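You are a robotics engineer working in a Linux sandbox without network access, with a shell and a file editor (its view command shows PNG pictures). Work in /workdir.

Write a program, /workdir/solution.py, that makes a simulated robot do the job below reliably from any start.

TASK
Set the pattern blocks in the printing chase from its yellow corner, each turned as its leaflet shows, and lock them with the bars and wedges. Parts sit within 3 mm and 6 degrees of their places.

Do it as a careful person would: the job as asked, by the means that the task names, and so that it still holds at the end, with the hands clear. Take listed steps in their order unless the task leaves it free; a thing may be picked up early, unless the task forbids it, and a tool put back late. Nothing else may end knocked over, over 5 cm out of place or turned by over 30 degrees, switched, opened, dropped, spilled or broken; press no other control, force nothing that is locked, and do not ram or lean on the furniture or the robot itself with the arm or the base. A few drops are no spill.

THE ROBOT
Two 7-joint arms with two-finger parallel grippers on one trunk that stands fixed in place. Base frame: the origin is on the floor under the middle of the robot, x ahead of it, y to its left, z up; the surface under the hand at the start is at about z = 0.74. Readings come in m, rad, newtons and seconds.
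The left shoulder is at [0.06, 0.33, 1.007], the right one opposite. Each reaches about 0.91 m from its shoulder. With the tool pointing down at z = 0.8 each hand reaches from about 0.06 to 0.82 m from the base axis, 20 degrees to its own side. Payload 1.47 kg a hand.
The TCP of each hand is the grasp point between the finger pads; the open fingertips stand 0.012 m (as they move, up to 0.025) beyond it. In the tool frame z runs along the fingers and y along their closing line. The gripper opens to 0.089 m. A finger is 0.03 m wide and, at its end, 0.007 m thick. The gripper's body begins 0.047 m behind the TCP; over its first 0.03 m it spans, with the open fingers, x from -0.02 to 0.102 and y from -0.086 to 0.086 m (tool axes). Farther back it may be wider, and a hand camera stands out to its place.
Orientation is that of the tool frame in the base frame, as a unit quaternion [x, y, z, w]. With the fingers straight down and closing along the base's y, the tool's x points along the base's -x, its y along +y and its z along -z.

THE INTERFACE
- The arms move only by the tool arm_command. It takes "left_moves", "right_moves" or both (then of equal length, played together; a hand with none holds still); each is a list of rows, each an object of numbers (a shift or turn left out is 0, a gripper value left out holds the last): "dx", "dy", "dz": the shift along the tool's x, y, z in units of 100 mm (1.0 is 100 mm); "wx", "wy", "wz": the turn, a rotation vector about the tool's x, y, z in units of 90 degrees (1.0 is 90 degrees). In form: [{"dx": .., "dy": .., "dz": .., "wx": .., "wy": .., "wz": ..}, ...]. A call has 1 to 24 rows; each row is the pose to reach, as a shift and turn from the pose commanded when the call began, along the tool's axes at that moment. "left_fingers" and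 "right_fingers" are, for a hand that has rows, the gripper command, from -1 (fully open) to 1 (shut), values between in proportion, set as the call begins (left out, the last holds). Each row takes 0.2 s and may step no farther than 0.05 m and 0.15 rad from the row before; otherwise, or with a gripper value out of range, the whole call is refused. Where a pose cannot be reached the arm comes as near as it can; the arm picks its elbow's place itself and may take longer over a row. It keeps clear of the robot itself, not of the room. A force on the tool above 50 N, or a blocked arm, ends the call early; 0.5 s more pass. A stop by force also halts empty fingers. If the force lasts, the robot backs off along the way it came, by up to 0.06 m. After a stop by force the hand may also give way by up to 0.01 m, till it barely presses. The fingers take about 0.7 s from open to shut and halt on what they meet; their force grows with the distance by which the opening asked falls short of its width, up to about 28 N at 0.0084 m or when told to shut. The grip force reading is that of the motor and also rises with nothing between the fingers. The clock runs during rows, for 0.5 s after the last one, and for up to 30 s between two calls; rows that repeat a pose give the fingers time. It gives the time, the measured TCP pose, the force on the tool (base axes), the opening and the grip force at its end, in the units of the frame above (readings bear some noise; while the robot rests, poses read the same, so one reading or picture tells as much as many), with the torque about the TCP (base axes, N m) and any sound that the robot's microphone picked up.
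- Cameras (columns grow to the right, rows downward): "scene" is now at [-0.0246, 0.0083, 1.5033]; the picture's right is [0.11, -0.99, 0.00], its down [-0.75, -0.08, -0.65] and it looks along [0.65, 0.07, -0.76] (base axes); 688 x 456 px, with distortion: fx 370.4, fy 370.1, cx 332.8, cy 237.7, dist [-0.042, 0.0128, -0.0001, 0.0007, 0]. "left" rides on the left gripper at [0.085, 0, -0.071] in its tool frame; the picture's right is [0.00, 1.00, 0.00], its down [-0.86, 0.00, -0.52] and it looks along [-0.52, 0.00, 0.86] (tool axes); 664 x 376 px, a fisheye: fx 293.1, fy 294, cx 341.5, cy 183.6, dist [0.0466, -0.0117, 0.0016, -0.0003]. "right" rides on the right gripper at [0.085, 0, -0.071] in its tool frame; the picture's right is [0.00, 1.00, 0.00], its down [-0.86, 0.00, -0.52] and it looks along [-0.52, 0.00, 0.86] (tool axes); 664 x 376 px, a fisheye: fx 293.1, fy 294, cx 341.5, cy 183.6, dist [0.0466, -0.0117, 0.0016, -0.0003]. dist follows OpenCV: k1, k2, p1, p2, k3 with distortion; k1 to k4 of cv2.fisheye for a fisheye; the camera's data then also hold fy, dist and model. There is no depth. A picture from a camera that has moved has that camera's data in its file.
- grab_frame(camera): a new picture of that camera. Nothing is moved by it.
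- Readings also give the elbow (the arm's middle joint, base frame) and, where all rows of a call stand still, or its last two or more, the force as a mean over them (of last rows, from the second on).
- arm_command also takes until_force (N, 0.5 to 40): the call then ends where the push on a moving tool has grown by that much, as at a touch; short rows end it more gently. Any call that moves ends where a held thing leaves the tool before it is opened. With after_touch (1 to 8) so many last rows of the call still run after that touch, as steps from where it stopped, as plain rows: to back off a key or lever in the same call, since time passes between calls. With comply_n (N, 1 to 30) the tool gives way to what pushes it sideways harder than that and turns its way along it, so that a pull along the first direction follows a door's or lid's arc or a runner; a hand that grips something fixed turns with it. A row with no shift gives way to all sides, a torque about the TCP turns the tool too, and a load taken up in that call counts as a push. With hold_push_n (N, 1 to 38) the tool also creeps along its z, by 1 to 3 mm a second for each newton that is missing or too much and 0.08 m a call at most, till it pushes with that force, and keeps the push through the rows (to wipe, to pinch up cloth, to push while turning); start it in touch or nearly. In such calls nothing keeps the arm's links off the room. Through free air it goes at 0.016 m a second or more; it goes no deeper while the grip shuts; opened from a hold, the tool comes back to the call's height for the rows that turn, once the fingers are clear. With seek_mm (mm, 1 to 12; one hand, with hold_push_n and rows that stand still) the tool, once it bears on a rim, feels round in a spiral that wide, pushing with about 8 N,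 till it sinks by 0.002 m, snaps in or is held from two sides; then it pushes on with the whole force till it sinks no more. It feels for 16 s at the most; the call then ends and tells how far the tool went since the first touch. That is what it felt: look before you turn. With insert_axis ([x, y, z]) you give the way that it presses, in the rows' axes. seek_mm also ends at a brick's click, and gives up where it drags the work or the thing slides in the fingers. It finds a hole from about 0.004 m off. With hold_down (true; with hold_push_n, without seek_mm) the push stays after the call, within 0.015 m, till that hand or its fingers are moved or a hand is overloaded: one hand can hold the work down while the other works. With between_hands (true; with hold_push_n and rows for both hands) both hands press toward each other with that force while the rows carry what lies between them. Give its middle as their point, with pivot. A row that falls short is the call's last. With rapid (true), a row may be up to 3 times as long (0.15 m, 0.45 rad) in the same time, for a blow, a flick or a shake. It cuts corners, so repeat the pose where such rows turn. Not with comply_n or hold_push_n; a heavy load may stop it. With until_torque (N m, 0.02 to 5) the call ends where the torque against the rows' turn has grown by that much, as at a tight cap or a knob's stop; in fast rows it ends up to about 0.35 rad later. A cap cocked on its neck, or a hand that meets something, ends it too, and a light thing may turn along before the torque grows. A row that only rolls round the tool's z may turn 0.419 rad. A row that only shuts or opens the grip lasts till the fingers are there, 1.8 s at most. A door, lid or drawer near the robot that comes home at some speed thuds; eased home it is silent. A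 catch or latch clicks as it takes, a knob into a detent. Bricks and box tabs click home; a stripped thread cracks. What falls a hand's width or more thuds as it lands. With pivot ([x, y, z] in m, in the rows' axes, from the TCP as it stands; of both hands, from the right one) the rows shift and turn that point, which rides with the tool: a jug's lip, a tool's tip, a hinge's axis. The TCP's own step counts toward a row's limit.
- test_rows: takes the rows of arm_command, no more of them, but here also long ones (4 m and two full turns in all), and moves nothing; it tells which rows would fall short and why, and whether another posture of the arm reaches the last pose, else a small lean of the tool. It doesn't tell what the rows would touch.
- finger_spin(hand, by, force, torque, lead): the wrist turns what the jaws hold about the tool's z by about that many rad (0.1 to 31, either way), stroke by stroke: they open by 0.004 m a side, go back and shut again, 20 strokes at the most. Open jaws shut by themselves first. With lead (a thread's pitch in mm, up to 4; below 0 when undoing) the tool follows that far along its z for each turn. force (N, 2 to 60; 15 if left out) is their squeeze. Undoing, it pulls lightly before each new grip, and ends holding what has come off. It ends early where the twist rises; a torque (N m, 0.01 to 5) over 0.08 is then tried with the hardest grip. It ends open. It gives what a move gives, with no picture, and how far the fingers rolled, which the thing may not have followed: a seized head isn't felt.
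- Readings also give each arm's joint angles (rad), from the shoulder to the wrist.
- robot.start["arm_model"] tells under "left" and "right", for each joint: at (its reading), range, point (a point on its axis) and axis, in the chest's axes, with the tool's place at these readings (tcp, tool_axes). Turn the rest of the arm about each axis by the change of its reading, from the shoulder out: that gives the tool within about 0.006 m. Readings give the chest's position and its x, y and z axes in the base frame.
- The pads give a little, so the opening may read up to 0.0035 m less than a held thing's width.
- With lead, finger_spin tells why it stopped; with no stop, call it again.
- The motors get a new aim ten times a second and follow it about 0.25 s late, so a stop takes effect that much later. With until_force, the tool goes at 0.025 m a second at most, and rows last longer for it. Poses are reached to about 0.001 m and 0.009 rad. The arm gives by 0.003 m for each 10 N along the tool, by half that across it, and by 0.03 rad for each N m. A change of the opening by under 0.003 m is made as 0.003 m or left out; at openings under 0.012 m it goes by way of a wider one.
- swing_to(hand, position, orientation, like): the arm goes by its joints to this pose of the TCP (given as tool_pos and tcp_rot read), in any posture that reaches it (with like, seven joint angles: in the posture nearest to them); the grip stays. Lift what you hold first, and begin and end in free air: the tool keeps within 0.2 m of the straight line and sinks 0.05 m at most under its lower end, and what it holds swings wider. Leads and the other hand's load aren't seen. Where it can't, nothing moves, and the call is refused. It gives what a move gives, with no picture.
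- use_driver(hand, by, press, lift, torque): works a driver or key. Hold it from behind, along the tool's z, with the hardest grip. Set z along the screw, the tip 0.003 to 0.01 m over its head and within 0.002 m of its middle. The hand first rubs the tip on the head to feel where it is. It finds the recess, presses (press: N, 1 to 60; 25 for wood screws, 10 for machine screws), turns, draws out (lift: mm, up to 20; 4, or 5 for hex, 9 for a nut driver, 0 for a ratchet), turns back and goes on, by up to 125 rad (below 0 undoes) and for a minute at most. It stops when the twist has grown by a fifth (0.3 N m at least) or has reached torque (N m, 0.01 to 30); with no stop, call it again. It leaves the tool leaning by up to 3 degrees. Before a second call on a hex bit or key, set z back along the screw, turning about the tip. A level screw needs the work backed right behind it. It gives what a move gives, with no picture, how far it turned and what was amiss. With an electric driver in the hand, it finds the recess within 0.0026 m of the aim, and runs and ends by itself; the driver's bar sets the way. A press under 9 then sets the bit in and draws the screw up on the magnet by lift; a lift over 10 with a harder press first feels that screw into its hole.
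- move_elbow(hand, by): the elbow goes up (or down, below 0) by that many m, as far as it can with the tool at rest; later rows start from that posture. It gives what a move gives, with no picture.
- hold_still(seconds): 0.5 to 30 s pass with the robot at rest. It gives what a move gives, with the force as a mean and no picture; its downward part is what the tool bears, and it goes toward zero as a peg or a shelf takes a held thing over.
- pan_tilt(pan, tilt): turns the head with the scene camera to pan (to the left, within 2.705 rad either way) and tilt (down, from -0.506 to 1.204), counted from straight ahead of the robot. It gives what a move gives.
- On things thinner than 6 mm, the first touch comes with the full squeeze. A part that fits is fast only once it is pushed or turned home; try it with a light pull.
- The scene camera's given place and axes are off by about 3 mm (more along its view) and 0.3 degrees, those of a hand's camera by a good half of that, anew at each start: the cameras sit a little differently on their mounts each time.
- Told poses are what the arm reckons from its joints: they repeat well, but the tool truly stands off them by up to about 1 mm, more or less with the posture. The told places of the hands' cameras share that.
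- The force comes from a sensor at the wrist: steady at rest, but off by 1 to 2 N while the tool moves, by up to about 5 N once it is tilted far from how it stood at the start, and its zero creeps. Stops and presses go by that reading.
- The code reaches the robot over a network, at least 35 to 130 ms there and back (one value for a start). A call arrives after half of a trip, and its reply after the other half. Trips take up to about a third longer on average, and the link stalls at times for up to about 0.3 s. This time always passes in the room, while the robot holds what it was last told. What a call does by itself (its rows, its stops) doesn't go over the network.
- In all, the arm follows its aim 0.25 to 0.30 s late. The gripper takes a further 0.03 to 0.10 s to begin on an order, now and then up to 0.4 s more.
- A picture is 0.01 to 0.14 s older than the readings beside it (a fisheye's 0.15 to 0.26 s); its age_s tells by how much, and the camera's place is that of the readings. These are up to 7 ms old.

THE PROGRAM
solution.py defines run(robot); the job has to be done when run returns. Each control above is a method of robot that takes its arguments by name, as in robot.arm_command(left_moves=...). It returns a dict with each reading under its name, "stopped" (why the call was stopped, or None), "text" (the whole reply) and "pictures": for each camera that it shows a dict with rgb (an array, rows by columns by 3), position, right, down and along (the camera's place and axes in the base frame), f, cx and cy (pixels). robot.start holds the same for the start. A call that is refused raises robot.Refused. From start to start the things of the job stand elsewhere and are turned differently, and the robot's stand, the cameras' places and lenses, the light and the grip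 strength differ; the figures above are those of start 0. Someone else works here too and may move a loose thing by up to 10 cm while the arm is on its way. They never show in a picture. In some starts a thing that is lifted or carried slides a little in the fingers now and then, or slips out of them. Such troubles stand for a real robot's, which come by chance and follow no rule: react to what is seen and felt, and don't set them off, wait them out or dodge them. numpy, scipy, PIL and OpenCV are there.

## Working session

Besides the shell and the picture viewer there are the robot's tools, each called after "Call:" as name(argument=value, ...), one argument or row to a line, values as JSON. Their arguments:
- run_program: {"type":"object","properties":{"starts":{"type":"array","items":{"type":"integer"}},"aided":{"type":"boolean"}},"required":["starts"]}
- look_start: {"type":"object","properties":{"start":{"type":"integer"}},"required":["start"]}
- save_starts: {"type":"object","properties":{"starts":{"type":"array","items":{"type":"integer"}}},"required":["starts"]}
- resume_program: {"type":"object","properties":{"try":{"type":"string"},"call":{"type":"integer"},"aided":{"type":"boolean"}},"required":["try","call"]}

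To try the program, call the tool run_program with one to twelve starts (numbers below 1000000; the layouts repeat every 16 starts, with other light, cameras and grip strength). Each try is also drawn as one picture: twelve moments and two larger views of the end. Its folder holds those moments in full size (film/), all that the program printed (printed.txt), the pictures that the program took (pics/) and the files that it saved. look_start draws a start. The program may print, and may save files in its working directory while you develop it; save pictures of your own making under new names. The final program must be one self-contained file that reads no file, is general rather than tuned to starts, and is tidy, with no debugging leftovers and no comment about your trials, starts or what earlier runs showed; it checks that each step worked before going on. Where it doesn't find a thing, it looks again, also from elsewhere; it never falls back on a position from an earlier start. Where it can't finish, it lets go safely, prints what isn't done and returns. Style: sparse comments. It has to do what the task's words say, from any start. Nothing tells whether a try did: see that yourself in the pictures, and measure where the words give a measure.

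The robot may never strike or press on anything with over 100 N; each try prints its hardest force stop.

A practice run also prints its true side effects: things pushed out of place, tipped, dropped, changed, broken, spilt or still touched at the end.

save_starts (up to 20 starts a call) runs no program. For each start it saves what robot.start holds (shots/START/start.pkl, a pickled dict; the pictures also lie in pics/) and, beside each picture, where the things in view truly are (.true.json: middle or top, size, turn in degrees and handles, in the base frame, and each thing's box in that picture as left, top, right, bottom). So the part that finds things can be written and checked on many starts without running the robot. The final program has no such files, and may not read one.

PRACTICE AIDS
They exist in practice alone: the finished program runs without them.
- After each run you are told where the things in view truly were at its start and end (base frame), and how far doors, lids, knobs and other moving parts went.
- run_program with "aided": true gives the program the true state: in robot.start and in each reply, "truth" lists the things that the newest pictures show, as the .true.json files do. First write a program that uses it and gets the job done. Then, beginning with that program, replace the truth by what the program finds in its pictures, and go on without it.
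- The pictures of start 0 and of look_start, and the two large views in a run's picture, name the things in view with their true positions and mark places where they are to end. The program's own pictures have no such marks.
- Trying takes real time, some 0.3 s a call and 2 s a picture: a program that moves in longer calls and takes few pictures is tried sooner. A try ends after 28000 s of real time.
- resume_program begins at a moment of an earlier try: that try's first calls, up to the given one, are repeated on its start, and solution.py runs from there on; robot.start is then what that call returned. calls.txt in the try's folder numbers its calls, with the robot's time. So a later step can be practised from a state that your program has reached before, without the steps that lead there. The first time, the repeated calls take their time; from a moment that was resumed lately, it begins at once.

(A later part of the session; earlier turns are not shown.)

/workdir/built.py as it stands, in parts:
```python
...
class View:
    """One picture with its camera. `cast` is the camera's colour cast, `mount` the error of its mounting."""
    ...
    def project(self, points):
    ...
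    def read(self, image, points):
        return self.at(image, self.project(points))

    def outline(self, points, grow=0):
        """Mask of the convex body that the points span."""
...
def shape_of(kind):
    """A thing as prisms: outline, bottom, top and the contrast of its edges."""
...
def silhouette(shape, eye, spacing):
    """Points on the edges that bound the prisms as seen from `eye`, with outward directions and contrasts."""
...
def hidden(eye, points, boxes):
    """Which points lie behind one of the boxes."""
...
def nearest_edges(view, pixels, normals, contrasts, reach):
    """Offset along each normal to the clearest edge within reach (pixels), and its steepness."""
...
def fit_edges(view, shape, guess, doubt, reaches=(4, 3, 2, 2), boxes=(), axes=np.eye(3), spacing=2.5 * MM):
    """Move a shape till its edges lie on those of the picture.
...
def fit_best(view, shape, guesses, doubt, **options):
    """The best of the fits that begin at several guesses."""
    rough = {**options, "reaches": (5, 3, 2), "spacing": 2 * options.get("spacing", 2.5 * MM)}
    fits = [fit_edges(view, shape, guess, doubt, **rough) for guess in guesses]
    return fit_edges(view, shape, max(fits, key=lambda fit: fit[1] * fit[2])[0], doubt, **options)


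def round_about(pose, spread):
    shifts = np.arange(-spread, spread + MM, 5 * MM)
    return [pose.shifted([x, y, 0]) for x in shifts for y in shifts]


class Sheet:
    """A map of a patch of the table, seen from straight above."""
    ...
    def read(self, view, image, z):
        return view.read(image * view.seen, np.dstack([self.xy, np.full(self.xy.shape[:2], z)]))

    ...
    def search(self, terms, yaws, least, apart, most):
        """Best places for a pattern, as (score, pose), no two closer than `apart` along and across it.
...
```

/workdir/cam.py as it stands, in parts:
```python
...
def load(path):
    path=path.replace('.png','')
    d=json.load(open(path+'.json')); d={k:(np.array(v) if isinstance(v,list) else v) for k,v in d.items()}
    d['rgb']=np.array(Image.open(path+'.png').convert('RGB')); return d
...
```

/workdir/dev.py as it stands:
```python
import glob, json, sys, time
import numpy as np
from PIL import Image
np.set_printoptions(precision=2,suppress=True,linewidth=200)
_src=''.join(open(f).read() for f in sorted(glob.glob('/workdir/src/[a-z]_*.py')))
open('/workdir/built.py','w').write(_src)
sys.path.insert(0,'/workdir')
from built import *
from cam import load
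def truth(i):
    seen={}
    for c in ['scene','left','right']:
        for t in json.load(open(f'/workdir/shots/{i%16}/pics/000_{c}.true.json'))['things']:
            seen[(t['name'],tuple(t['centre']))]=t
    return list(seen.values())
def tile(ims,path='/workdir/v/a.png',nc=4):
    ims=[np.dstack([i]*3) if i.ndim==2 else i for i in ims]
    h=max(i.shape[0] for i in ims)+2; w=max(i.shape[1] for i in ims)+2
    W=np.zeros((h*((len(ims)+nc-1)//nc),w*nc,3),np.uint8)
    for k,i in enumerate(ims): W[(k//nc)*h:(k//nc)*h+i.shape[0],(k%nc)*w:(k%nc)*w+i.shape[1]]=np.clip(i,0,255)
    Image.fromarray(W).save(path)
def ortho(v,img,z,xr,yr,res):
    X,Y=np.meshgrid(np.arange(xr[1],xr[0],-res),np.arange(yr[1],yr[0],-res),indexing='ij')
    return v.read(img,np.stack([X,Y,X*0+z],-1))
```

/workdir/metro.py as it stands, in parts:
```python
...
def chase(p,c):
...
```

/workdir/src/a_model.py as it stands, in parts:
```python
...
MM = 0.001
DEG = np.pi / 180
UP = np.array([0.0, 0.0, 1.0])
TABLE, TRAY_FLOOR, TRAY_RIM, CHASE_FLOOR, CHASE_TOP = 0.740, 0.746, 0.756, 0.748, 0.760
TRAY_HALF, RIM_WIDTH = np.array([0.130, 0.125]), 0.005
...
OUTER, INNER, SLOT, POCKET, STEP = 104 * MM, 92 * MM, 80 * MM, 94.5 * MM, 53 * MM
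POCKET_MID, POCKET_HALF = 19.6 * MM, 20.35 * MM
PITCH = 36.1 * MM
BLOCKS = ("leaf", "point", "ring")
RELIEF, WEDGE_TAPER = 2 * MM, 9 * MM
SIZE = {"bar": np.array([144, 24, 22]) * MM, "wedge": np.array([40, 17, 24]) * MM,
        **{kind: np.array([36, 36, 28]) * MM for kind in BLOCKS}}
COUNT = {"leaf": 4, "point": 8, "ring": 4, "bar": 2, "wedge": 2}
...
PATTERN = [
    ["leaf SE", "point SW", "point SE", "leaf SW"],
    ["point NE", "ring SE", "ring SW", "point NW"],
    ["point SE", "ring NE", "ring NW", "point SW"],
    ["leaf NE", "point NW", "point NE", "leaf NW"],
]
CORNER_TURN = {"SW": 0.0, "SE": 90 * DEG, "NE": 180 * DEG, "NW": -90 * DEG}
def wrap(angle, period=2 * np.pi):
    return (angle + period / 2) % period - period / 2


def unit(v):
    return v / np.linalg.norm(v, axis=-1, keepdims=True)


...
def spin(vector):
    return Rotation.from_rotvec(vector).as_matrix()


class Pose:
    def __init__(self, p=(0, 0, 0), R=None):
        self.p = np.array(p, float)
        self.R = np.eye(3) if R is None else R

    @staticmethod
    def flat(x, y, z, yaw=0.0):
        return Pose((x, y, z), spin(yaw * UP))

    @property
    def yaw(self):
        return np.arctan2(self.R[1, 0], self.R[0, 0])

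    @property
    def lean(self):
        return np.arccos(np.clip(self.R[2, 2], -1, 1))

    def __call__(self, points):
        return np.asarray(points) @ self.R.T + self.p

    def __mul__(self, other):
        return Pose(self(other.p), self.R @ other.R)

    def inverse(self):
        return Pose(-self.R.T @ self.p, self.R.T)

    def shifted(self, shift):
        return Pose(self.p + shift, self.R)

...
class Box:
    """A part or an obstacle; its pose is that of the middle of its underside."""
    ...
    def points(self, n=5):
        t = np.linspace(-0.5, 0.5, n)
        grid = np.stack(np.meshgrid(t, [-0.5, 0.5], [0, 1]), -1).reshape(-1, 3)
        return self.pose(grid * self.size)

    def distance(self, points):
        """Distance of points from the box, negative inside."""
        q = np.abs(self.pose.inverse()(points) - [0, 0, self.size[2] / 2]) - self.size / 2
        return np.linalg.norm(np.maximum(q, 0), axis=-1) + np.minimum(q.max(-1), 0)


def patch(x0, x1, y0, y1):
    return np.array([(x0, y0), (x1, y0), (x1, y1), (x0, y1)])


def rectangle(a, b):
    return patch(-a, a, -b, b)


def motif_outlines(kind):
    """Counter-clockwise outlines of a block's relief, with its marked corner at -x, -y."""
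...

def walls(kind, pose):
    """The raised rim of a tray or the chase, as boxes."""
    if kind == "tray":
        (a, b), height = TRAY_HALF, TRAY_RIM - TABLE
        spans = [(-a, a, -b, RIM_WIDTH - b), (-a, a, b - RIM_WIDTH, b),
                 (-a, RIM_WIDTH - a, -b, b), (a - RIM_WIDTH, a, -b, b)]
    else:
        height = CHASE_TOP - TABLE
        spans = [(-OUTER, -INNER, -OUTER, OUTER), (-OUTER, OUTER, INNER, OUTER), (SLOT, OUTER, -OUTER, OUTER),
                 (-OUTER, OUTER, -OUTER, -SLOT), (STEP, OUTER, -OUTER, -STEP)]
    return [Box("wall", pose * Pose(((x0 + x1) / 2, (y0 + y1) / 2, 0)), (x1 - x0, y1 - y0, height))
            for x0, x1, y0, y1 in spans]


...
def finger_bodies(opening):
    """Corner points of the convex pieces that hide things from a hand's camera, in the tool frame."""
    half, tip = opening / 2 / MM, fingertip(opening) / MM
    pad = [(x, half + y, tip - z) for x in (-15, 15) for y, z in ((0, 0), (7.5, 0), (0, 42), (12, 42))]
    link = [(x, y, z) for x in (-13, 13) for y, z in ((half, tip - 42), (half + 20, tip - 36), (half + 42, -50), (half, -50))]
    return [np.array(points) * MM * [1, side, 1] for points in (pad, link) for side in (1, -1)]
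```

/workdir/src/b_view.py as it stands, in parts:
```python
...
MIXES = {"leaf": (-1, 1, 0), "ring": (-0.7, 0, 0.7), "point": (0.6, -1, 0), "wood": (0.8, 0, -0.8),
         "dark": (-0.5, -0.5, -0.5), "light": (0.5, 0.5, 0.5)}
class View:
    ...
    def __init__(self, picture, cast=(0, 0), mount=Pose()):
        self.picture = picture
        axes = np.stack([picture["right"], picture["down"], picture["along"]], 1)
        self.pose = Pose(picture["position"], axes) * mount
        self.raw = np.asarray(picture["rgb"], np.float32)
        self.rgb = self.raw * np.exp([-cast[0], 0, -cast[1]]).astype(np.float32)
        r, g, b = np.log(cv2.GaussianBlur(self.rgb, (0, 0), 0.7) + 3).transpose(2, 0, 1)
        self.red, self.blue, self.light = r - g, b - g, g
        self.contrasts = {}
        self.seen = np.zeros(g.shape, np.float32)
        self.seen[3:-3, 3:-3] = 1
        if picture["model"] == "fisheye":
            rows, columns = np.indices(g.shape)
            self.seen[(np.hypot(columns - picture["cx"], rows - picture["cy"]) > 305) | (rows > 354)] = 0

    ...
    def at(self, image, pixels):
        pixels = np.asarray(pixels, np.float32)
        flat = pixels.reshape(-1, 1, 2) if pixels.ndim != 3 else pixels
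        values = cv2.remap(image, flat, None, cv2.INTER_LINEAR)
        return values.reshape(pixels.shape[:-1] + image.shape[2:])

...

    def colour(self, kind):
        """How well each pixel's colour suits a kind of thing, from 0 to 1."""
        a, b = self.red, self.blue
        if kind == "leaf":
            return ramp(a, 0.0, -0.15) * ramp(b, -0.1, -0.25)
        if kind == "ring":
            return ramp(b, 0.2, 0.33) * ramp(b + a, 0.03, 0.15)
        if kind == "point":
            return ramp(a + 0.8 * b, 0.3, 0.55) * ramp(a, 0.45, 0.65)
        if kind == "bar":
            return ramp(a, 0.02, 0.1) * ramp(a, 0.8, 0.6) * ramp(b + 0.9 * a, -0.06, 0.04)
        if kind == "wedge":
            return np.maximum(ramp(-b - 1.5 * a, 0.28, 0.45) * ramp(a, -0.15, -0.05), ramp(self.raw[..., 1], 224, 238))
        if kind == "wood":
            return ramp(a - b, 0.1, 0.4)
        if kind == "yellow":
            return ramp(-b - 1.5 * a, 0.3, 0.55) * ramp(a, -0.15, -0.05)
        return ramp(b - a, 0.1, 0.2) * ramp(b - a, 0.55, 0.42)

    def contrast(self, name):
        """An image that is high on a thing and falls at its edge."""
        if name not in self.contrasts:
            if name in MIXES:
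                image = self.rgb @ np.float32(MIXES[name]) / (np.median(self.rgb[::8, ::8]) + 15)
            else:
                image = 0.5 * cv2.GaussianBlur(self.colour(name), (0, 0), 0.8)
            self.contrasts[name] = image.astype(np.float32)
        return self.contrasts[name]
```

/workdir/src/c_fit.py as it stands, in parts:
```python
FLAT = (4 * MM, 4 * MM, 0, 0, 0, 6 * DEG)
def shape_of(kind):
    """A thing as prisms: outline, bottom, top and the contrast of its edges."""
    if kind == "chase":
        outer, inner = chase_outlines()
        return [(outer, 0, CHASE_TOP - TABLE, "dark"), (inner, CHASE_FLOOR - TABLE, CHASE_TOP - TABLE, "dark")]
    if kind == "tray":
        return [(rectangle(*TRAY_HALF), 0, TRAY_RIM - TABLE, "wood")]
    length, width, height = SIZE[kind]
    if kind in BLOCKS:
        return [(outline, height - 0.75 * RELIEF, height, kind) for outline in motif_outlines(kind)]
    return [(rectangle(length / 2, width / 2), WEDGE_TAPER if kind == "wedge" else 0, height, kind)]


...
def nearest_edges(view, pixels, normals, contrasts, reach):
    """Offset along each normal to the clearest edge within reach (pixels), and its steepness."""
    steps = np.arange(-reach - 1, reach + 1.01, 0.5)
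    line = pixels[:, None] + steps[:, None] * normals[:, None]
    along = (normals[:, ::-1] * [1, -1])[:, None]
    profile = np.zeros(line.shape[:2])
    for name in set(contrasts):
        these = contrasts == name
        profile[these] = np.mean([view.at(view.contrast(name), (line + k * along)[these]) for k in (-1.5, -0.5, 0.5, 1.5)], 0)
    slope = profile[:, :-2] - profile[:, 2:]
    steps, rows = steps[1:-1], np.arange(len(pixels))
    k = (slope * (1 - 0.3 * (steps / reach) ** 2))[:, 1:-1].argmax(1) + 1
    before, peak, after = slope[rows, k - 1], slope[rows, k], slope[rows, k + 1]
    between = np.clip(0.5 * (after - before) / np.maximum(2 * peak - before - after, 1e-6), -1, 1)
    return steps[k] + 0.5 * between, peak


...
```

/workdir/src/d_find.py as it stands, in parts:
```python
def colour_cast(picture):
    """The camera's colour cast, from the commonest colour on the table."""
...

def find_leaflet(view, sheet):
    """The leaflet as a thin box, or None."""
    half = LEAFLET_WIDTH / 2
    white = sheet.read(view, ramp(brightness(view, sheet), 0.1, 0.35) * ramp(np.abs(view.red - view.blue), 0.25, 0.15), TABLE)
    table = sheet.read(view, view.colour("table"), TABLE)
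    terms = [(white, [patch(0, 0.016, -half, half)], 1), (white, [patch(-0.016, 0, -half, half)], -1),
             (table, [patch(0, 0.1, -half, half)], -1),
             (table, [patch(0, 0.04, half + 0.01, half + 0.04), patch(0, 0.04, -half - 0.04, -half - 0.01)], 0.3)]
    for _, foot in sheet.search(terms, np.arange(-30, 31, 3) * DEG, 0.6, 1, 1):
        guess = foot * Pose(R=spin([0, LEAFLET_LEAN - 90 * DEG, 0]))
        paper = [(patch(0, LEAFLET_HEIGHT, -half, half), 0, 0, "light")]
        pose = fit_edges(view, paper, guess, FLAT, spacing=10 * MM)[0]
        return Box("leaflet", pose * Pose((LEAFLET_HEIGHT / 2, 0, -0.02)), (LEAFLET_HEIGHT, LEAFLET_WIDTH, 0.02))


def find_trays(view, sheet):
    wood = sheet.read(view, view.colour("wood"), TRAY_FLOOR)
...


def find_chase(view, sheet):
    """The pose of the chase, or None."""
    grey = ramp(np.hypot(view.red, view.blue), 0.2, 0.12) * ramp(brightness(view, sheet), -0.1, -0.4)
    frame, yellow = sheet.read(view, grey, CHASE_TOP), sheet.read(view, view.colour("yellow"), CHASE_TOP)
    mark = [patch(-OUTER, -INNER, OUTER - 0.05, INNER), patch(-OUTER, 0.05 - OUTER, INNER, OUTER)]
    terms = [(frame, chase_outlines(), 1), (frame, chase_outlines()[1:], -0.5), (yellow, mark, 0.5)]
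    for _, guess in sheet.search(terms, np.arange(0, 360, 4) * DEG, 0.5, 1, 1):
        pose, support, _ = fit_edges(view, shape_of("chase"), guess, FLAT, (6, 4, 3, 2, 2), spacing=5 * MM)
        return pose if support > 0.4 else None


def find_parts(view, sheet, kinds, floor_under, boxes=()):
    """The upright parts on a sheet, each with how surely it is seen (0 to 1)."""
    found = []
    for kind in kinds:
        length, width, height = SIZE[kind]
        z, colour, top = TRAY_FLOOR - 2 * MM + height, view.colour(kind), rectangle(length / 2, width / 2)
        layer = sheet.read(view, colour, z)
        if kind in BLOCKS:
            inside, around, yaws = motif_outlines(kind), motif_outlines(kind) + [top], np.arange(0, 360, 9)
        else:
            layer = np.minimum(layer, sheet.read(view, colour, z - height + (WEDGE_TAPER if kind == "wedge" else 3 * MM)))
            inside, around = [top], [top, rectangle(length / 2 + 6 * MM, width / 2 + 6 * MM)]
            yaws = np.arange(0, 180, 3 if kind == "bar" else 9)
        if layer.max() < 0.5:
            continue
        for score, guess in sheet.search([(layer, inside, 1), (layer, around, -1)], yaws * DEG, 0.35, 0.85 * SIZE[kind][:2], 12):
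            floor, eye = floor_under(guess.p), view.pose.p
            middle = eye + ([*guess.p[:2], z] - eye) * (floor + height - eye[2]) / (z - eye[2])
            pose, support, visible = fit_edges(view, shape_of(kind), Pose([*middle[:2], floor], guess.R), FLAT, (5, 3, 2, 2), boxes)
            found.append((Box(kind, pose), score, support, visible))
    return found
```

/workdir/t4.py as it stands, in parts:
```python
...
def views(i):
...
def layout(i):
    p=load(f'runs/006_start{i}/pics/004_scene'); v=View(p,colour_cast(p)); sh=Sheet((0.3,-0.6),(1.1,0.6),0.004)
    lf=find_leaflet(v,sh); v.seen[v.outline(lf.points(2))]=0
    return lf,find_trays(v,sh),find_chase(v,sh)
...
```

View /workdir/v/a.png

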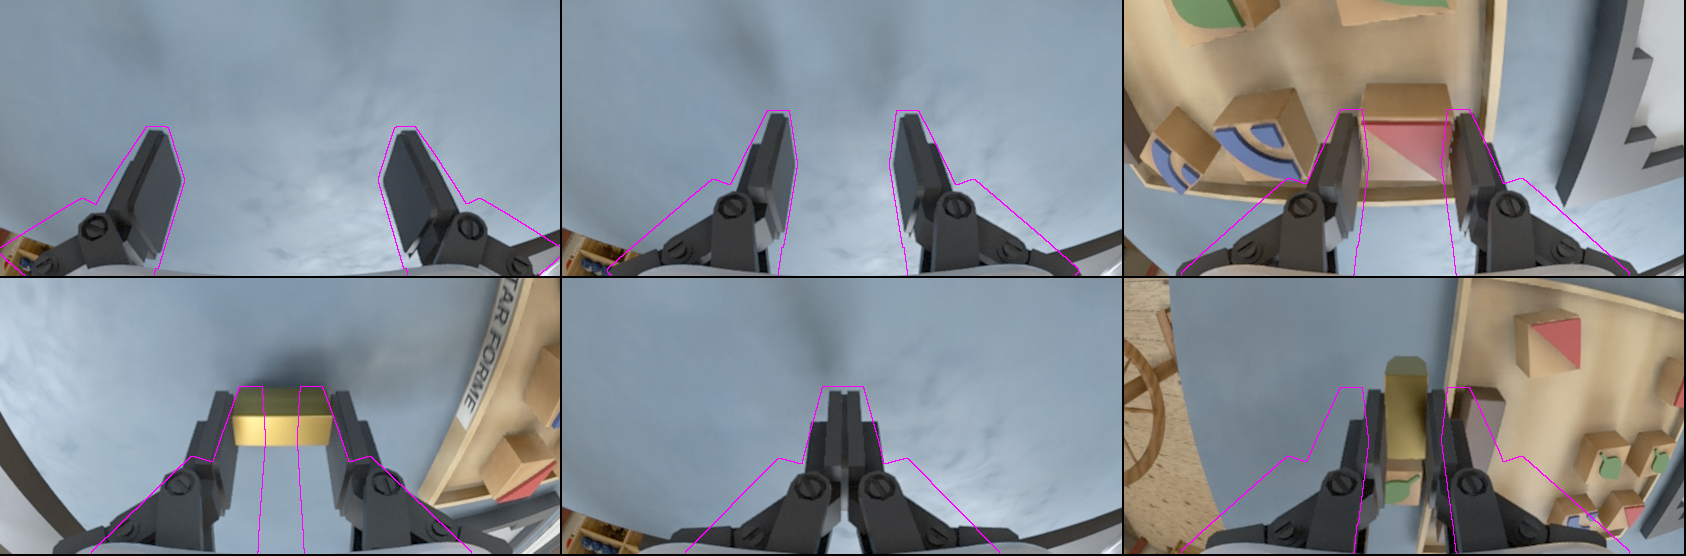

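```bash
cd /workdir && python3 - <<'EOF'
s=open('/workdir/src/a_model.py').read()
s=s.replace('(half + 20, tip - 36), (half + 42, -50), (half, -50))]','(half + 17, tip - 37), (max(half + 40, 58), -50), (half, -50))]')
s=s.replace('''class Pose:''','''def tool_turn(yaw, tilt):
    """Fingers down, with the camera toward `yaw` and the fingertips leaning that way by `tilt`."""
    return spin(yaw * UP) @ spin([0, -tilt, 0]) @ np.diag([1.0, -1, -1])


class Trouble(Exception):
    """A step did not go as planned."""


class Pose:''')
s=s.replace('''def walls(kind, pose):''','''def yellow_mark():
    return [patch(-OUTER, -INNER, OUTER - 0.05, INNER), patch(-OUTER, 0.05 - OUTER, INNER, OUTER)]


def walls(kind, pose):''')
s=s.replace('''    @property
    def centre(self):
        return self.pose([0, 0, self.size[2] / 2])
''','''    @property
    def centre(self):
        return self.pose([0, 0, self.size[2] / 2])

    @property
    def top(self):
        return self.pose([0, 0, self.size[2]])
''')
s=s.replace('''def patch(x0''','''def clearance(points, boxes):
    """The least distance of the points from any of the boxes, up to 20 mm."""
    middle = points.mean(0)
    span = np.linalg.norm(points - middle, axis=1).max() + 0.02
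    near = [box for box in boxes if np.linalg.norm(box.pose.p - middle) < span + np.linalg.norm(box.size)]
    return min([0.02] + [box.distance(points).min() for box in near])


def patch(x0''')
s+='''

class Slot:
    """A place in the chase. `across` and `down` count the blocks between it and the yellow corner."""

    def __init__(self, name, kind, x, y, yaw, across=0, down=0):
        self.name, self.kind, self.across, self.down = name, kind, across, down
        self.pose = Pose.flat(x, y, CHASE_FLOOR - TABLE, yaw)


def forme():
    """All places, in the leaflet's order."""
    slots = []
    for row, line in enumerate(PATTERN):
        for column, entry in enumerate(line):
            kind, corner = entry.split()
            x, y = (column + 0.5) * PITCH - INNER, INNER - (row + 0.5) * PITCH
            slots.append(Slot(f"{kind} block {row + 1},{column + 1}", kind, x, y, CORNER_TURN[corner], column, row))
    for kind, out in (("bar", (4 * PITCH - INNER + SLOT) / 2), ("wedge", POCKET - SIZE["wedge"][1] / 2 - 0.5 * MM)):
        slots.append(Slot(f"first {kind}", kind, out, POCKET_MID, 90 * DEG))
        slots.append(Slot(f"second {kind}", kind, -POCKET_MID, -out, 180 * DEG))
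    return slots
'''
open('/workdir/src/a_model.py','w').write(s)
s=open('/workdir/src/d_find.py').read()
s=s.replace('''    mark = [patch(-OUTER, -INNER, OUTER - 0.05, INNER), patch(-OUTER, 0.05 - OUTER, INNER, OUTER)]
''','').replace('(yellow, mark, 0.5)','(yellow, yellow_mark(), 0.5)')
s=s.replace('''def find_leaflet''','''def find_table(view, sheet):
    """The outline of the table's top."""
    _, labels, stats, _ = cv2.connectedComponentsWithStats(
        cv2.erode((sheet.read(view, view.colour("table"), TABLE) > 0.5).astype(np.uint8), np.ones((3, 3), np.uint8)))
    large = 1 + np.flatnonzero(stats[1:, cv2.CC_STAT_AREA] > 0.1 * stats[1:, cv2.CC_STAT_AREA].max())
    return cv2.convexHull(sheet.xy[np.isin(labels, large)].astype(np.float32))


def find_leaflet''')
open('/workdir/src/d_find.py','w').write(s)
EOF
cat > src/e_bench.py <<'EOF'


class Bench:
    """What is known of the things on the table."""

    def __init__(self, view):
        sheet = Sheet((0.2, -0.75), (1.1, 0.75), 4 * MM)
        self.table = find_table(view, sheet)
        self.leaflet = find_leaflet(view, sheet)
        if self.leaflet is None:
            raise Trouble("the leaflet is not in sight")
        self.hide_leaflet(view)
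        self.chase = find_chase(view, sheet)
        self.trays = [tray for tray in find_trays(view, sheet) if self.on_table(tray.p, 0.08)]
        if self.chase is None or not self.trays:
            raise Trouble("the chase or the trays are not in sight")
        self.parts = []

    def hide_leaflet(self, view):
        view.seen[view.outline(Box("leaflet", self.leaflet.pose, self.leaflet.size + [0.02, 0.02, 0]).points(2))] = 0

    def on_table(self, point, margin):
        return cv2.pointPolygonTest(self.table, (float(point[0]), float(point[1])), True) > margin

    def in_chase(self, point):
        return (np.abs(self.chase.inverse()(point)[:2]) < OUTER).all()

    def floor_under(self, point):
        if self.in_chase(point):
            return self.chase.p[2] + CHASE_FLOOR - TABLE
        return TRAY_FLOOR if any((np.abs(tray.inverse()(point)[:2]) < TRAY_HALF).all() for tray in self.trays) else TABLE

    def rims(self):
        return walls("chase", self.chase) + [wall for tray in self.trays for wall in walls("tray", tray)]

    def others(self, part=None):
        return [other for other in self.parts if other is not part]

    def offset(self, slot, part):
        """How far a part is from a place: x and y in the chase's frame, and the turn."""
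        pose = self.chase.inverse() * part.pose
        return (pose.p - slot.pose.p)[:2], wrap(pose.yaw - slot.pose.yaw, 2 * np.pi if slot.kind in BLOCKS else np.pi)

    def occupant(self, slot):
        """The part that lies in a place, or near enough to be pushed there."""
        for part in self.parts:
            shift, turn = self.offset(slot, part)
            if part.kind == slot.kind and np.abs(shift).max() < (0.024 if part.kind in BLOCKS else 0.005) and abs(turn) < 15 * DEG:
                return part

    def move_chase(self, pose):
        change = pose * self.chase.inverse()
        for part in self.parts:
            if self.in_chase(part.pose.p):
                part.pose = change * part.pose
        self.chase = pose

    def sight_chase(self, view, held=(), spread=0):
        """Measure the chase afresh; False where the picture does not bear it out."""
        doubt, boxes = (3 * MM, 3 * MM, 1.5 * MM, 0, 0, 2 * DEG), self.parts + list(held)
        pose, support, visible = fit_best(view, shape_of("chase"), round_about(self.chase, spread), doubt,
                                          reaches=(6, 4, 3, 2, 2), boxes=boxes, spacing=3 * MM)
        if support < 0.5 and not spread:
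            return self.sight_chase(view, held, 0.015)
        if support < 0.5 or visible < 0.1:
            return False
        self.move_chase(pose)
        return True

    def sight_trays(self, view):
        for i, tray in enumerate(self.trays):
            if np.linalg.norm((tray.p - view.pose.p)[:2]) < 0.12:
                pose, support, visible = fit_best(view, shape_of("tray"), round_about(tray, 0.01), FLAT, spacing=5 * MM)
                if support > 0.7 and visible > 0.5:
                    self.trays[i] = pose

    def sight_parts(self, view):
        """Bring the parts under a camera up to date."""
        eye = view.pose.p
        radius = min(0.3, 1.1 * (eye[2] - CHASE_TOP))
        self.hide_leaflet(view)
        for mark in yellow_mark():
            view.seen[view.outline(self.chase(np.c_[mark, np.full(4, CHASE_TOP - TABLE)]), 2)] = 0
        sheet = Sheet(eye[:2] - radius - 0.04, eye[:2] + radius + 0.04, 2 * MM)
        fresh = []
        for _, part in sorted(find_parts(view, sheet, self.floor_under), key=lambda pair: -pair[0]):
            if self.on_table(part.pose.p, 0.01) and not any(overlap(part, other) for other in fresh):
                fresh.append(part)
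        sure = []
        for part in fresh:
            boxes = self.rims() + [other for other in fresh if other is not part]
            part.pose, support, visible = fit_edges(view, shape_of(part.kind), part.pose, FLAT, (5, 3, 2, 2), boxes)
            whole = view.read(view.seen, part.points()).mean() > 0.75
            if support > 0.65 and visible > 0.3 and whole and np.linalg.norm((part.pose.p - eye)[:2]) < radius:
                sure.append(part)
        kept = [part for part in self.parts if not any(overlap(part, new) for new in sure) and not gone(view, part, radius)]
        self.parts = kept + sure


def overlap(a, b):
    core = a.pose(np.array([(x, 0, 0.5) for x in np.linspace(-0.35, 0.35, 7)]) * a.size)
    return b.distance(core).min() < 3 * MM


def gone(view, part, radius):
    """Whether a picture shows plainly that a part is no longer where it was."""
    if part.kind in BLOCKS:
        spots = motif_outlines(part.kind)[-1]
        spots = (spots + spots[::-1]) / 2 if part.kind == "ring" else (spots + spots.mean(0)) / 2
    else:
        spots = np.outer(np.linspace(-0.4, 0.4, 9), [part.size[0], 0])
    spots = part.pose(np.c_[spots, np.full(len(spots), part.size[2])])
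    seen = (view.read(view.seen, spots) > 0.99) & (np.linalg.norm((spots - view.pose.p)[:, :2], axis=1) < 0.8 * radius)
    return seen.mean() > 0.6 and view.read(view.colour(part.kind), spots)[seen].mean() < 0.2
EOF
python3 - <<'EOF'
s=open('/workdir/src/d_find.py').read()
a=s.index('def find_parts')
s=s[:a]+'''def find_parts(view, sheet, floor_under):
    """The upright parts on a sheet, roughly placed, each with a score."""
    found, eye = [], view.pose.p
    for kind, (length, width, height) in SIZE.items():
        z, colour, top = TRAY_FLOOR - 2 * MM + height, view.colour(kind), rectangle(length / 2, width / 2)
        layer = sheet.read(view, colour, z)
        if kind in BLOCKS:
            inside, around, yaws = motif_outlines(kind), motif_outlines(kind) + [top], np.arange(0, 360, 9)
        else:
            layer = np.minimum(layer, sheet.read(view, colour, z - height + (WEDGE_TAPER if kind == "wedge" else 6 * MM)))
            inside, around = [top], [top, rectangle(length / 2 + 6 * MM, width / 2 + 6 * MM)]
            yaws = np.arange(0, 180, 3 if kind == "bar" else 9)
        if layer.sum() * sheet.step ** 2 < 100 * MM ** 2:
            continue
        for score, guess in sheet.search([(layer, inside, 1), (layer, around, -1)], yaws * DEG, 0.42, 0.85 * SIZE[kind][:2], 12):
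            floor = floor_under(guess.p)
            middle = eye + ([*guess.p[:2], z] - eye) * (floor + height - eye[2]) / (z - eye[2])
            found.append((score, Box(kind, Pose([*middle[:2], floor], guess.R))))
    return found
'''
open('/workdir/src/d_find.py','w').write(s)
EOF
cat > t9.py <<'EOF'
from t4 import *
for i in range(1,9):
    p=load(f'runs/006_start{i}/pics/004_scene'); B=Bench(View(p,colour_cast(p))); V=views(i)
    old=B.chase; ok=B.sight_chase(V['left'][1],spread=0.02); d=(B.chase.p-old.p)*[1,1,0]
    B.trays=[t.shifted(d) for t in B.trays]; B.leaflet.pose=B.leaflet.pose.shifted(d)
    out=[]
    for s in V:
        B.sight_trays(V[s][0])
        for j in (0,3,4):
            t0=time.time(); B.sight_parts(V[s][j]); dt=time.time()-t0
            out.append(''.join(str(sum(p.kind==k for p in B.parts)) for k in COUNT)+' '+str([(p.kind[0],*(p.pose.p[:2]*1000).round().astype(int).tolist(),round(p.pose.yaw/DEG)%180) for p in B.parts if p.kind not in BLOCKS and (p.pose.p[1]>0)==(s=='left')]).replace(' ','').replace("'",''))
    print(i,ok,round(dt,2),B.table[:,0].min(0),B.table[:,0].max(0)); print('  ',*out[:3]); print('  ',*out[3:])
    import pickle; pickle.dump(B,open(f'v/bench{i}.pkl','wb'))
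EOF
python3 t9.py
```

```text
1 True 1.3 [ 0.23 -0.56] [1.02 0.66]
   23200 [] 23200 [] 23200 []
   27410 [(b,704,-359,1)] 27410 [(b,704,-359,1)] 27410 [(b,681,-359,1)]
2 True 1.2 [ 0.23 -0.56] [1.04 0.68]
   33201 [(w,759,482,49)] 33201 [(w,758,479,49)] 33201 [(w,758,479,49)]
   38411 [(b,631,-313,1)] 38411 [(b,631,-313,1)] 38411 [(b,631,-313,1)]
3 True 1.46 [ 0.28 -0.61] [1.09 0.63]
   32200 [] 32200 [] 32210 [(b,682,384,0)]
   47410 [] 47410 [] 47410 []
4 True 1.16 [ 0.23 -0.64] [1.02 0.59]
   32100 [] 32100 [] 32100 []
   47300 [] 47300 [] 47300 []
5 True 1.33 [ 0.24 -0.56] [1.04 0.67]
   33200 [] 33200 [] 33200 []
   38410 [(b,632,-313,1)] 38410 [(b,632,-313,1)] 38410 [(b,632,-313,1)]
6 True 1.36 [ 0.28 -0.61] [1.08 0.62]
   33210 [(b,625,436,3)] 33210 [(b,625,436,3)] 33210 [(b,624,435,3)]
   38411 [(w,805,-355,63)] 38411 [(w,805,-355,63)] 48411 [(w,805,-355,63)]
7 True 1.22 [ 0.23 -0.66] [1.02 0.57]
   32110 [(b,623,336,1)] 32110 [(b,623,336,1)] 32111 [(b,623,336,1),(w,661,218,142)]
   47311 [] 47311 [] 47311 []
8 True 1.62 [ 0.23 -0.56] [1.04 0.68]
   33200 [] 33200 [] 33200 []
   38410 [(b,631,-313,1)] 38410 [(b,631,-313,1)] 38410 [(b,631,-313,1)]
```

```bash
cd /workdir && cat > t10.py <<'EOF'
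from t4 import *
import pickle, built
ims=[]
for i in (1,4,5,8):
    B=pickle.load(open(f'v/bench{i}.pkl','rb')); V=views(i)
    for s in V:
      for j in (0,4):
        v=V[s][j]; eye=v.pose.p; r=min(0.3,1.1*(eye[2]-.76)); B.hide_leaflet(v)
        for sc,p in find_parts(v,Sheet(eye[:2]-r,eye[:2]+r,0.002),B.floor_under):
            if p.kind in BLOCKS or not B.on_table(p.pose.p,0.01): continue
            pose,sup,vis=fit_edges(v,shape_of(p.kind),p.pose,FLAT,(5,3,2,2),B.rims())
            P,N,C=silhouette(shape_of(p.kind),pose.inverse()(eye),0.0025); ok=(v.read(v.seen,pose(P))>.99)&~hidden(eye,pose(P),B.rims()); P,N,C=P[ok],N[ok],C[ok]
            px=v.project(pose(P)); n=unit(v.project(pose(P+1e-4*N))-px); off,st=nearest_edges(v,px,n,C,4)
            print(i,s[0],j,p.kind,round(float(sc),2),round(sup,2),round(vis,2),'off',np.percentile(off,[10,50,90]),'steep',np.median(st).round(2),(pose.p-p.pose.p)[:2]*1000)
EOF
python3 t10.py
```

```text
1 l 0 bar 0.72 0.5 0.99 off [-4.5  -2.78  0.29] steep 0.16 [-1.88 -1.52]
1 l 0 wedge 0.51 0.46 1.0 off [-4.5 -2.1  0.2] steep 0.16 [ 3.25 -0.74]
1 l 4 bar 0.76 0.49 1.0 off [-4.5  -2.37  0.45] steep 0.13 [-1.08  1.71]
1 l 4 wedge 0.55 0.46 1.0 off [-4.5  -1.52  0.16] steep 0.06 [ 2.66 -1.18]
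1 r 0 bar 0.81 0.91 1.0 off [-0.34  0.03  0.59] steep 0.19 [-0.64  0.79]
1 r 0 wedge 0.43 0.13 0.5 off [-4.5  -2.65 -0.82] steep 0.15 [0.13 0.48]
1 r 4 bar 0.68 0.78 0.93 off [-4.   -0.32  0.09] steep 0.17 [ 0.   -0.41]
4 l 0 bar 0.73 0.64 0.87 off [-2.44 -0.11  0.73] steep 0.19 [-2.25 -0.11]
4 l 0 wedge 0.67 0.5 1.0 off [-4.14 -1.25  0.22] steep 0.17 [-1.31  0.87]
4 l 4 bar 0.7 0.6 0.93 off [-4.   -0.02  2.5 ] steep 0.19 [-0.02  0.25]
4 l 4 wedge 0.53 0.5 1.0 off [-4.5  -0.16  0.36] steep 0.11 [1.64 0.34]
4 r 0 wedge 0.63 0.41 1.0 off [-2.62 -1.38  0.04] steep 0.13 [-0.05 -1.43]
4 r 0 wedge 0.51 0.46 1.0 off [-4.5  -0.13  0.33] steep 0.09 [ 5.76 -1.3 ]
4 r 4 wedge 0.65 0.43 1.0 off [-4.2  -1.12  0.61] steep 0.15 [0.01 1.18]
5 l 0 bar 0.79 0.43 0.81 off [-3.54 -1.61  0.14] steep 0.16 [-1.3   1.77]
5 l 0 wedge 0.65 0.48 1.0 off [-4.48 -2.4   0.21] steep 0.18 [-1.34 -1.29]
5 l 0 wedge 0.48 0.59 0.74 off [-4.5  -0.22  0.25] steep 0.16 [-3.44 -1.57]
5 l 4 bar 0.83 0.43 1.0 off [-4.5  -1.24  0.36] steep 0.16 [-1.37 -1.02]
5 r 0 bar 0.86 0.82 1.0 off [-1.4  -0.58 -0.12] steep 0.18 [-0.43  0.51]
5 r 0 wedge 0.47 0.5 1.0 off [-4.5  -4.02  0.05] steep 0.14 [ 3.35 -0.55]
5 r 4 bar 0.84 0.51 1.0 off [-2.79 -0.73  0.15] steep 0.17 [ 0.26 -1.12]
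8 l 0 bar 0.81 0.45 0.86 off [-3.92 -1.58  0.15] steep 0.19 [-1.59  1.47]
8 l 0 wedge 0.52 0.5 1.0 off [-4.5  -0.97  0.07] steep 0.13 [-0.83 -2.46]
8 l 4 bar 0.84 0.47 1.0 off [-4.5  -1.98  0.46] steep 0.17 [-0.81 -0.28]
8 r 0 bar 0.84 0.65 1.0 off [-1.88 -0.47  0.04] steep 0.18 [-0.55  0.04]
8 r 0 wedge 0.57 0.46 1.0 off [-4.5  -1.92  0.24] steep 0.13 [ 2.78 -0.83]
8 r 4 bar 0.86 0.52 1.0 off [-2.7  -0.83  0.06] steep 0.18 [-0.44 -0.45]
8 r 4 wedge 0.51 0.2 0.96 off [-4.5 -4.  -0.2] steep 0.09 [ 0.86 -1.84]
```

```bash
cd /workdir && python3 - <<'EOF'
s=open('/workdir/src/b_view.py').read()
s=s[:s.index('\n    def contrast(')]
s=s.replace('        self.contrasts = {}\n','        self.level = np.median(self.rgb[::8, ::8]) + 15\n')
s=s.replace('''    def colour(self, kind):
''','''    @functools.cache
    def colour(self, kind):
''') if False else s
open('/workdir/src/b_view.py','w').write(s)
s=open('/workdir/src/c_fit.py').read()
a=s.index('    profile = np.zeros('); b=s.index('    steps, rows = ')
s=s[:a]+'''    profile = np.mean([view.at(view.rgb, line + k * along) for k in (-1.5, -0.5, 0.5, 1.5)], 0) / view.level
    change, slope = profile[:, :-2] - profile[:, 2:], np.zeros((len(line), len(steps) - 2))
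    for name in set(contrasts):
        these = contrasts == name
        if name in MIXES:
            slope[these] = change[these] @ MIXES[name]
        else:
            inner, outer = (view.at(view.colour(name), (line[:, 1:-1] + k * normals[:, None])[these]) for k in (-3.5, 1))
            slope[these] = np.linalg.norm(change[these], axis=2) * inner * (1 - outer)
'''+s[b:]
open('/workdir/src/c_fit.py','w').write(s)
s=open('/workdir/src/b_view.py').read()
s=s.replace('''    def colour(self, kind):
        """How well each pixel's colour suits a kind of thing, from 0 to 1."""
        a, b''','''    def colour(self, kind):
        """How well each pixel's colour suits a kind of thing, from 0 to 1."""
        if kind not in self.colours:
            self.colours[kind] = self.match(kind).astype(np.float32)
        return self.colours[kind]

    def match(self, kind):
        a, b''').replace('        self.level =','        self.colours = {}\n        self.level =')
open('/workdir/src/b_view.py','w').write(s)
EOF
python3 t10.py | cut -c1-90; python3 t9.py
```

```text
1 l 0 bar 0.72 0.63 0.99 off [-1.63 -0.45  0.09] steep 0.2 [-0.16 -1.36]
1 l 0 wedge 0.51 0.85 1.0 off [-2.3  -0.15  0.03] steep 0.19 [-1.72 -0.15]
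1 l 4 bar 0.76 0.51 1.0 off [-4.3  -0.84  0.34] steep 0.15 [ 0.16 -2.22]
1 l 4 wedge 0.55 0.52 1.0 off [-3.52 -0.38  0.08] steep 0.21 [-0.84 -1.2 ]
1 r 0 bar 0.81 0.9 1.0 off [-0.08  0.27  4.04] steep 0.21 [-0.69  0.06]
1 r 0 wedge 0.43 0.17 0.5 off [-4.5  -2.81 -0.09] steep 0.38 [0.08 0.28]
1 r 4 bar 0.68 0.63 0.93 off [-4.5  -0.45  0.06] steep 0.12 [ 0.01 -0.66]
4 l 0 bar 0.73 0.7 0.9 off [-1.19 -0.12  1.86] steep 0.2 [-1.32  0.46]
4 l 0 wedge 0.67 0.65 1.0 off [-2.34 -0.63 -0.12] steep 0.26 [ 0.56 -0.07]
4 l 4 bar 0.7 0.73 0.93 off [-4.    0.04  3.14] steep 0.12 [-0.03  0.6 ]
4 l 4 wedge 0.53 0.52 1.0 off [-2.86 -0.07  2.88] steep 0.34 [-2.19 -0.4 ]
4 r 0 wedge 0.63 0.7 1.0 off [-1.73 -0.02  0.74] steep 0.31 [-0.72  1.05]
4 r 0 wedge 0.51 0.41 1.0 off [-4.5  -0.18  1.3 ] steep 0.19 [ 5.99 -0.87]
4 r 4 wedge 0.65 0.67 1.0 off [-4.04 -0.19  3.9 ] steep 0.21 [-0.66 -0.53]
5 l 0 bar 0.79 0.97 0.85 off [-0.77 -0.4   0.01] steep 0.17 [-1.34  0.49]
5 l 0 wedge 0.65 0.67 1.0 off [-4.29 -0.52  0.06] steep 0.32 [2.49 1.36]
5 l 0 wedge 0.48 0.62 0.74 off [-4.5 -0.1  0.1] steep 0.67 [-3.37 -1.44]
5 l 4 bar 0.83 0.7 1.0 off [-1.65 -0.32  0.24] steep 0.12 [-1.44 -1.1 ]
5 r 0 bar 0.86 0.74 1.0 off [-0.18  0.06  1.09] steep 0.16 [0.75 1.32]
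5 r 0 wedge 0.47 0.8 1.0 off [-4.   -2.43  0.01] steep 0.62 [0.4  1.82]
5 r 4 bar 0.84 0.95 1.0 off [-0.68 -0.22  0.04] steep 0.23 [ 0.89 -0.37]
8 l 0 bar 0.81 0.78 0.85 off [-1.52 -0.66  0.06] steep 0.16 [-0.36  3.75]
8 l 0 wedge 0.52 0.48 1.0 off [-3.55 -0.38  1.53] steep 0.16 [ 0.07 -1.11]
8 l 4 bar 0.84 0.51 1.0 off [-3.97 -0.7   0.24] steep 0.08 [ 0.63 -0.59]
8 r 0 bar 0.84 0.98 1.0 off [-0.42  0.2   0.61] steep 0.13 [ 1.07 -0.24]
8 r 0 wedge 0.57 0.48 1.0 off [-2.98 -1.8   0.15] steep 0.28 [0.57 0.08]
8 r 4 bar 0.86 0.93 1.0 off [-0.47 -0.13  0.14] steep 0.18 [0.55 0.16]
8 r 4 wedge 0.51 0.48 1.0 off [-4.5  -2.19  0.09] steep 0.05 [-2.03 -1.46]
1 True 1.54 [ 0.23 -0.56] [1.02 0.66]
   23201 [(w,679,486,22)] 23201 [(w,679,486,22)] 23201 [(w,679,486,22)]
   27411 [(b,704,-359,0)] 27412 [(b,704,-359,0),(w,759,-308,89)] 27412 [(b,704,-359,0),(w,759,-308,89)]
2 True 1.53 [ 0.23 -0.56] [1.04 0.68]
   33211 [(w,759,483,49),(b,633,434,179)] 33211 [(b,633,434,179),(w,758,482,49)] 33211 [(b,633,434,179),(w,758,482,49)]
   38421 [(b,633,-313,0)] 38422 [(b,633,-313,0),(w,780,-364,30)] 38422 [(w,780,-364,30),(b,633,-312,0)]
3 True 1.67 [ 0.28 -0.61] [1.09 0.63]
   32211 [(b,681,385,0),(w,733,438,49)] 32211 [(b,681,385,0),(w,733,438,49)] 32211 [(b,682,384,0),(w,733,436,51)]
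   47422 [(b,684,-368,0),(w,697,-404,14)] 47422 [(b,684,-368,0),(w,697,-404,14)] 47422 [(b,684,-368,0),(w,696,-402,14)]
4 True 1.17 [ 0.23 -0.64] [1.02 0.59]
   32111 [(b,560,377,3),(w,739,292,92)] 32111 [(b,560,377,3),(w,738,290,88)] 32111 [(w,738,290,88),(b,578,378,3)]
   47312 [(w,726,-409,94)] 47312 [(w,726,-409,94)] 47312 [(w,726,-409,97)]
5 True 1.61 [ 0.24 -0.56] [1.04 0.67]
   33211 [(b,624,438,1),(w,757,393,101)] 33211 [(b,624,438,1),(w,757,393,101)] 33211 [(w,757,393,101),(b,624,437,1)]
   38422 [(b,633,-312,0),(w,786,-365,29)] 38422 [(b,633,-312,0),(w,784,-365,31)] 38422 [(w,784,-365,31),(b,633,-312,0)]
6 True 1.39 [ 0.28 -0.61] [1.08 0.62]
   33210 [(b,625,436,3)] 33211 [(b,625,436,3),(w,787,358,57)] 33211 [(b,625,436,3),(w,787,358,57)]
   38422 [(b,684,-364,179),(w,803,-355,63)] 38422 [(b,684,-364,179),(w,803,-355,63)] 48422 [(b,684,-364,179),(w,803,-355,63)]
7 True 1.4 [ 0.23 -0.66] [1.02 0.57]
   32111 [(b,622,335,1),(w,661,214,140)] 32111 [(b,622,335,1),(w,661,214,140)] 32111 [(b,622,335,1),(w,661,214,140)]
   47311 [] 47311 [] 47311 []
8 True 1.94 [ 0.23 -0.56] [1.04 0.68]
   33210 [(b,632,439,179)] 33210 [(b,632,439,179)] 33210 [(b,632,439,179)]
   38420 [(b,632,-313,0)] 38420 [(b,632,-313,0)] 38420 [(b,632,-313,0)]
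```

```bash
cd /workdir && python3 - <<'EOF'
s=open('/workdir/src/c_fit.py').read()
s=s.replace('''            inner, outer = (view.at(view.colour(name), (line[:, 1:-1] + k * normals[:, None])[these]) for k in (-3.5, 1))
            slope[these] = np.linalg.norm(change[these], axis=2) * inner * (1 - outer)
''','''            within = view.at(view.colour(name), (line[:, 1:-1] - 3 * normals[:, None])[these])
            slope[these] = np.linalg.norm(change[these], axis=2) * within
''')
s=s.replace('''    return [(rectangle(length / 2, width / 2), WEDGE_TAPER if kind == "wedge" else 0, height, kind)]
''','''    top = rectangle(length / 2, width / 2)
    return [(top, height, height, kind)] + [(top, 0, height, kind)] * (kind == "bar")
''')
open('/workdir/src/c_fit.py','w').write(s)
s=open('/workdir/src/e_bench.py').read()
a=s.index('        sure = []'); b=s.index('def overlap')
s=s[:a]+'''        sure = []
        for part in fresh:
            boxes = self.rims() + [other for other in fresh if other is not part]
            pose, support, _ = fit_edges(view, shape_of(part.kind), part.pose, FLAT, (4, 3, 2, 2), boxes)
            if support > 0.55:
                part.pose = pose
                ends = part.pose(np.array([(x, 0, 1) for x in (-0.53, 0, 0.53)]) * part.size)
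                whole = view.read(view.seen, ends).min() > 0.99 and view.read(view.seen, part.points()).mean() > 0.7
                sure += [part] * bool(whole and np.linalg.norm((part.pose.p - eye)[:2]) < radius)
        kept = [part for part in self.parts if not any(overlap(part, new) for new in sure) and not gone(view, part, radius)]
        self.parts = kept + [part for part in fresh if part in sure or not any(overlap(part, old) for old in kept)]
        return sure


'''+s[b:]
open('/workdir/src/e_bench.py','w').write(s)
EOF
python3 t10.py | cut -c1-90 | awk '{print $1,$2,$3,$4,$5,$6,$7}' | paste - - - ; python3 t9.py
```

```text
1 l 0 bar 0.72 0.77 0.97	1 l 0 wedge 0.51 0.98 1.0	1 l 4 bar 0.76 0.54 1.0
1 l 4 wedge 0.55 0.98 1.0	1 r 0 bar 0.81 0.84 1.0	1 r 0 wedge 0.43 0.46 1.0
1 r 4 bar 0.68 0.54 0.93	4 l 0 bar 0.73 0.81 0.95	4 l 0 wedge 0.67 0.98 1.0
4 l 4 bar 0.7 0.77 0.93	4 l 4 wedge 0.53 1.0 1.0	4 r 0 wedge 0.63 0.98 1.0
4 r 0 wedge 0.51 0.48 1.0	4 r 4 wedge 0.65 0.96 1.0	5 l 0 bar 0.79 0.84 0.85
5 l 0 wedge 0.65 0.91 1.0	5 l 0 wedge 0.48 0.41 1.0	5 l 4 bar 0.83 0.69 1.0
5 r 0 bar 0.86 0.88 1.0	5 r 0 wedge 0.47 1.0 1.0	5 r 4 bar 0.84 0.82 1.0
8 l 0 bar 0.81 0.73 0.93	8 l 0 wedge 0.52 0.85 1.0	8 l 4 bar 0.84 0.59 1.0
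8 r 0 bar 0.84 0.99 1.0	8 r 0 wedge 0.57 0.85 1.0	8 r 4 bar 0.86 0.86 1.0
8 r 4 wedge 0.51 0.5 1.0		
1 True 1.56 [ 0.23 -0.56] [1.02 0.66]
   23211 [(b,632,432,0),(w,679,486,22)] 23211 [(b,632,432,0),(w,679,486,22)] 23211 [(b,632,432,0),(w,679,485,23)]
   28421 [(b,704,-359,0)] 28422 [(b,704,-359,0),(w,759,-308,89)] 38422 [(b,704,-359,0),(w,759,-308,89)]
2 True 1.51 [ 0.23 -0.56] [1.04 0.68]
   33211 [(w,759,483,49),(b,633,434,0)] 33211 [(b,633,434,0),(w,758,482,49)] 33211 [(w,758,482,49),(b,631,433,0)]
   38422 [(b,633,-313,1),(w,780,-364,30)] 38422 [(b,633,-313,1),(w,780,-364,29)] 48422 [(w,780,-364,29),(b,633,-312,0)]
3 True 1.6 [ 0.28 -0.61] [1.09 0.63]
   33211 [(b,681,385,0),(w,733,438,50)] 33211 [(b,681,385,0),(w,733,438,52)] 33211 [(b,681,385,0),(w,733,437,52)]
   48422 [(b,684,-365,0),(w,697,-404,13)] 48422 [(b,684,-365,0),(w,697,-404,13)] 48422 [(b,684,-365,0),(w,696,-402,14)]
4 True 1.37 [ 0.23 -0.64] [1.02 0.59]
   33111 [(b,562,377,3),(w,738,292,87)] 33111 [(b,562,377,3),(w,738,290,87)] 33211 [(b,562,377,3),(w,737,292,88)]
   48412 [(w,726,-410,95)] 48412 [(w,726,-409,95)] 48412 [(w,726,-409,97)]
5 True 1.58 [ 0.24 -0.56] [1.04 0.67]
   33211 [(b,624,437,1),(w,753,391,103)] 33211 [(b,624,437,1),(w,751,390,101)] 33211 [(w,751,390,101),(b,624,436,1)]
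   38422 [(b,634,-312,0),(w,784,-366,30)] 38422 [(b,634,-312,0),(w,784,-365,31)] 48422 [(w,784,-365,31),(b,633,-313,0)]
6 True 1.57 [ 0.28 -0.61] [1.08 0.62]
   33211 [(b,625,436,3),(w,790,359,54)] 33211 [(b,625,436,3),(w,788,359,57)] 33211 [(w,788,359,57),(b,624,436,3)]
   48422 [(b,684,-364,179),(w,803,-355,63)] 48422 [(b,684,-364,179),(w,801,-353,63)] 48422 [(b,684,-364,179),(w,801,-353,63)]
7 True 1.19 [ 0.23 -0.66] [1.02 0.57]
   33111 [(b,622,335,2),(w,661,214,141)] 33111 [(b,622,335,2),(w,661,214,141)] 33211 [(b,621,336,2),(w,661,215,142)]
   48422 [(w,744,-416,100),(b,630,-429,0)] 48422 [(b,630,-429,0),(w,743,-415,100)] 48422 [(b,630,-429,0),(w,743,-415,99)]
8 True 1.89 [ 0.23 -0.56] [1.04 0.68]
   33211 [(b,632,433,0),(w,762,430,104)] 33211 [(b,632,433,0),(w,762,430,104)] 33211 [(w,762,430,104),(b,632,432,0)]
   38422 [(b,632,-313,0),(w,736,-271,87)] 38422 [(b,632,-313,0),(w,736,-271,87)] 48422 [(w,736,-271,87),(b,632,-313,0)]
```

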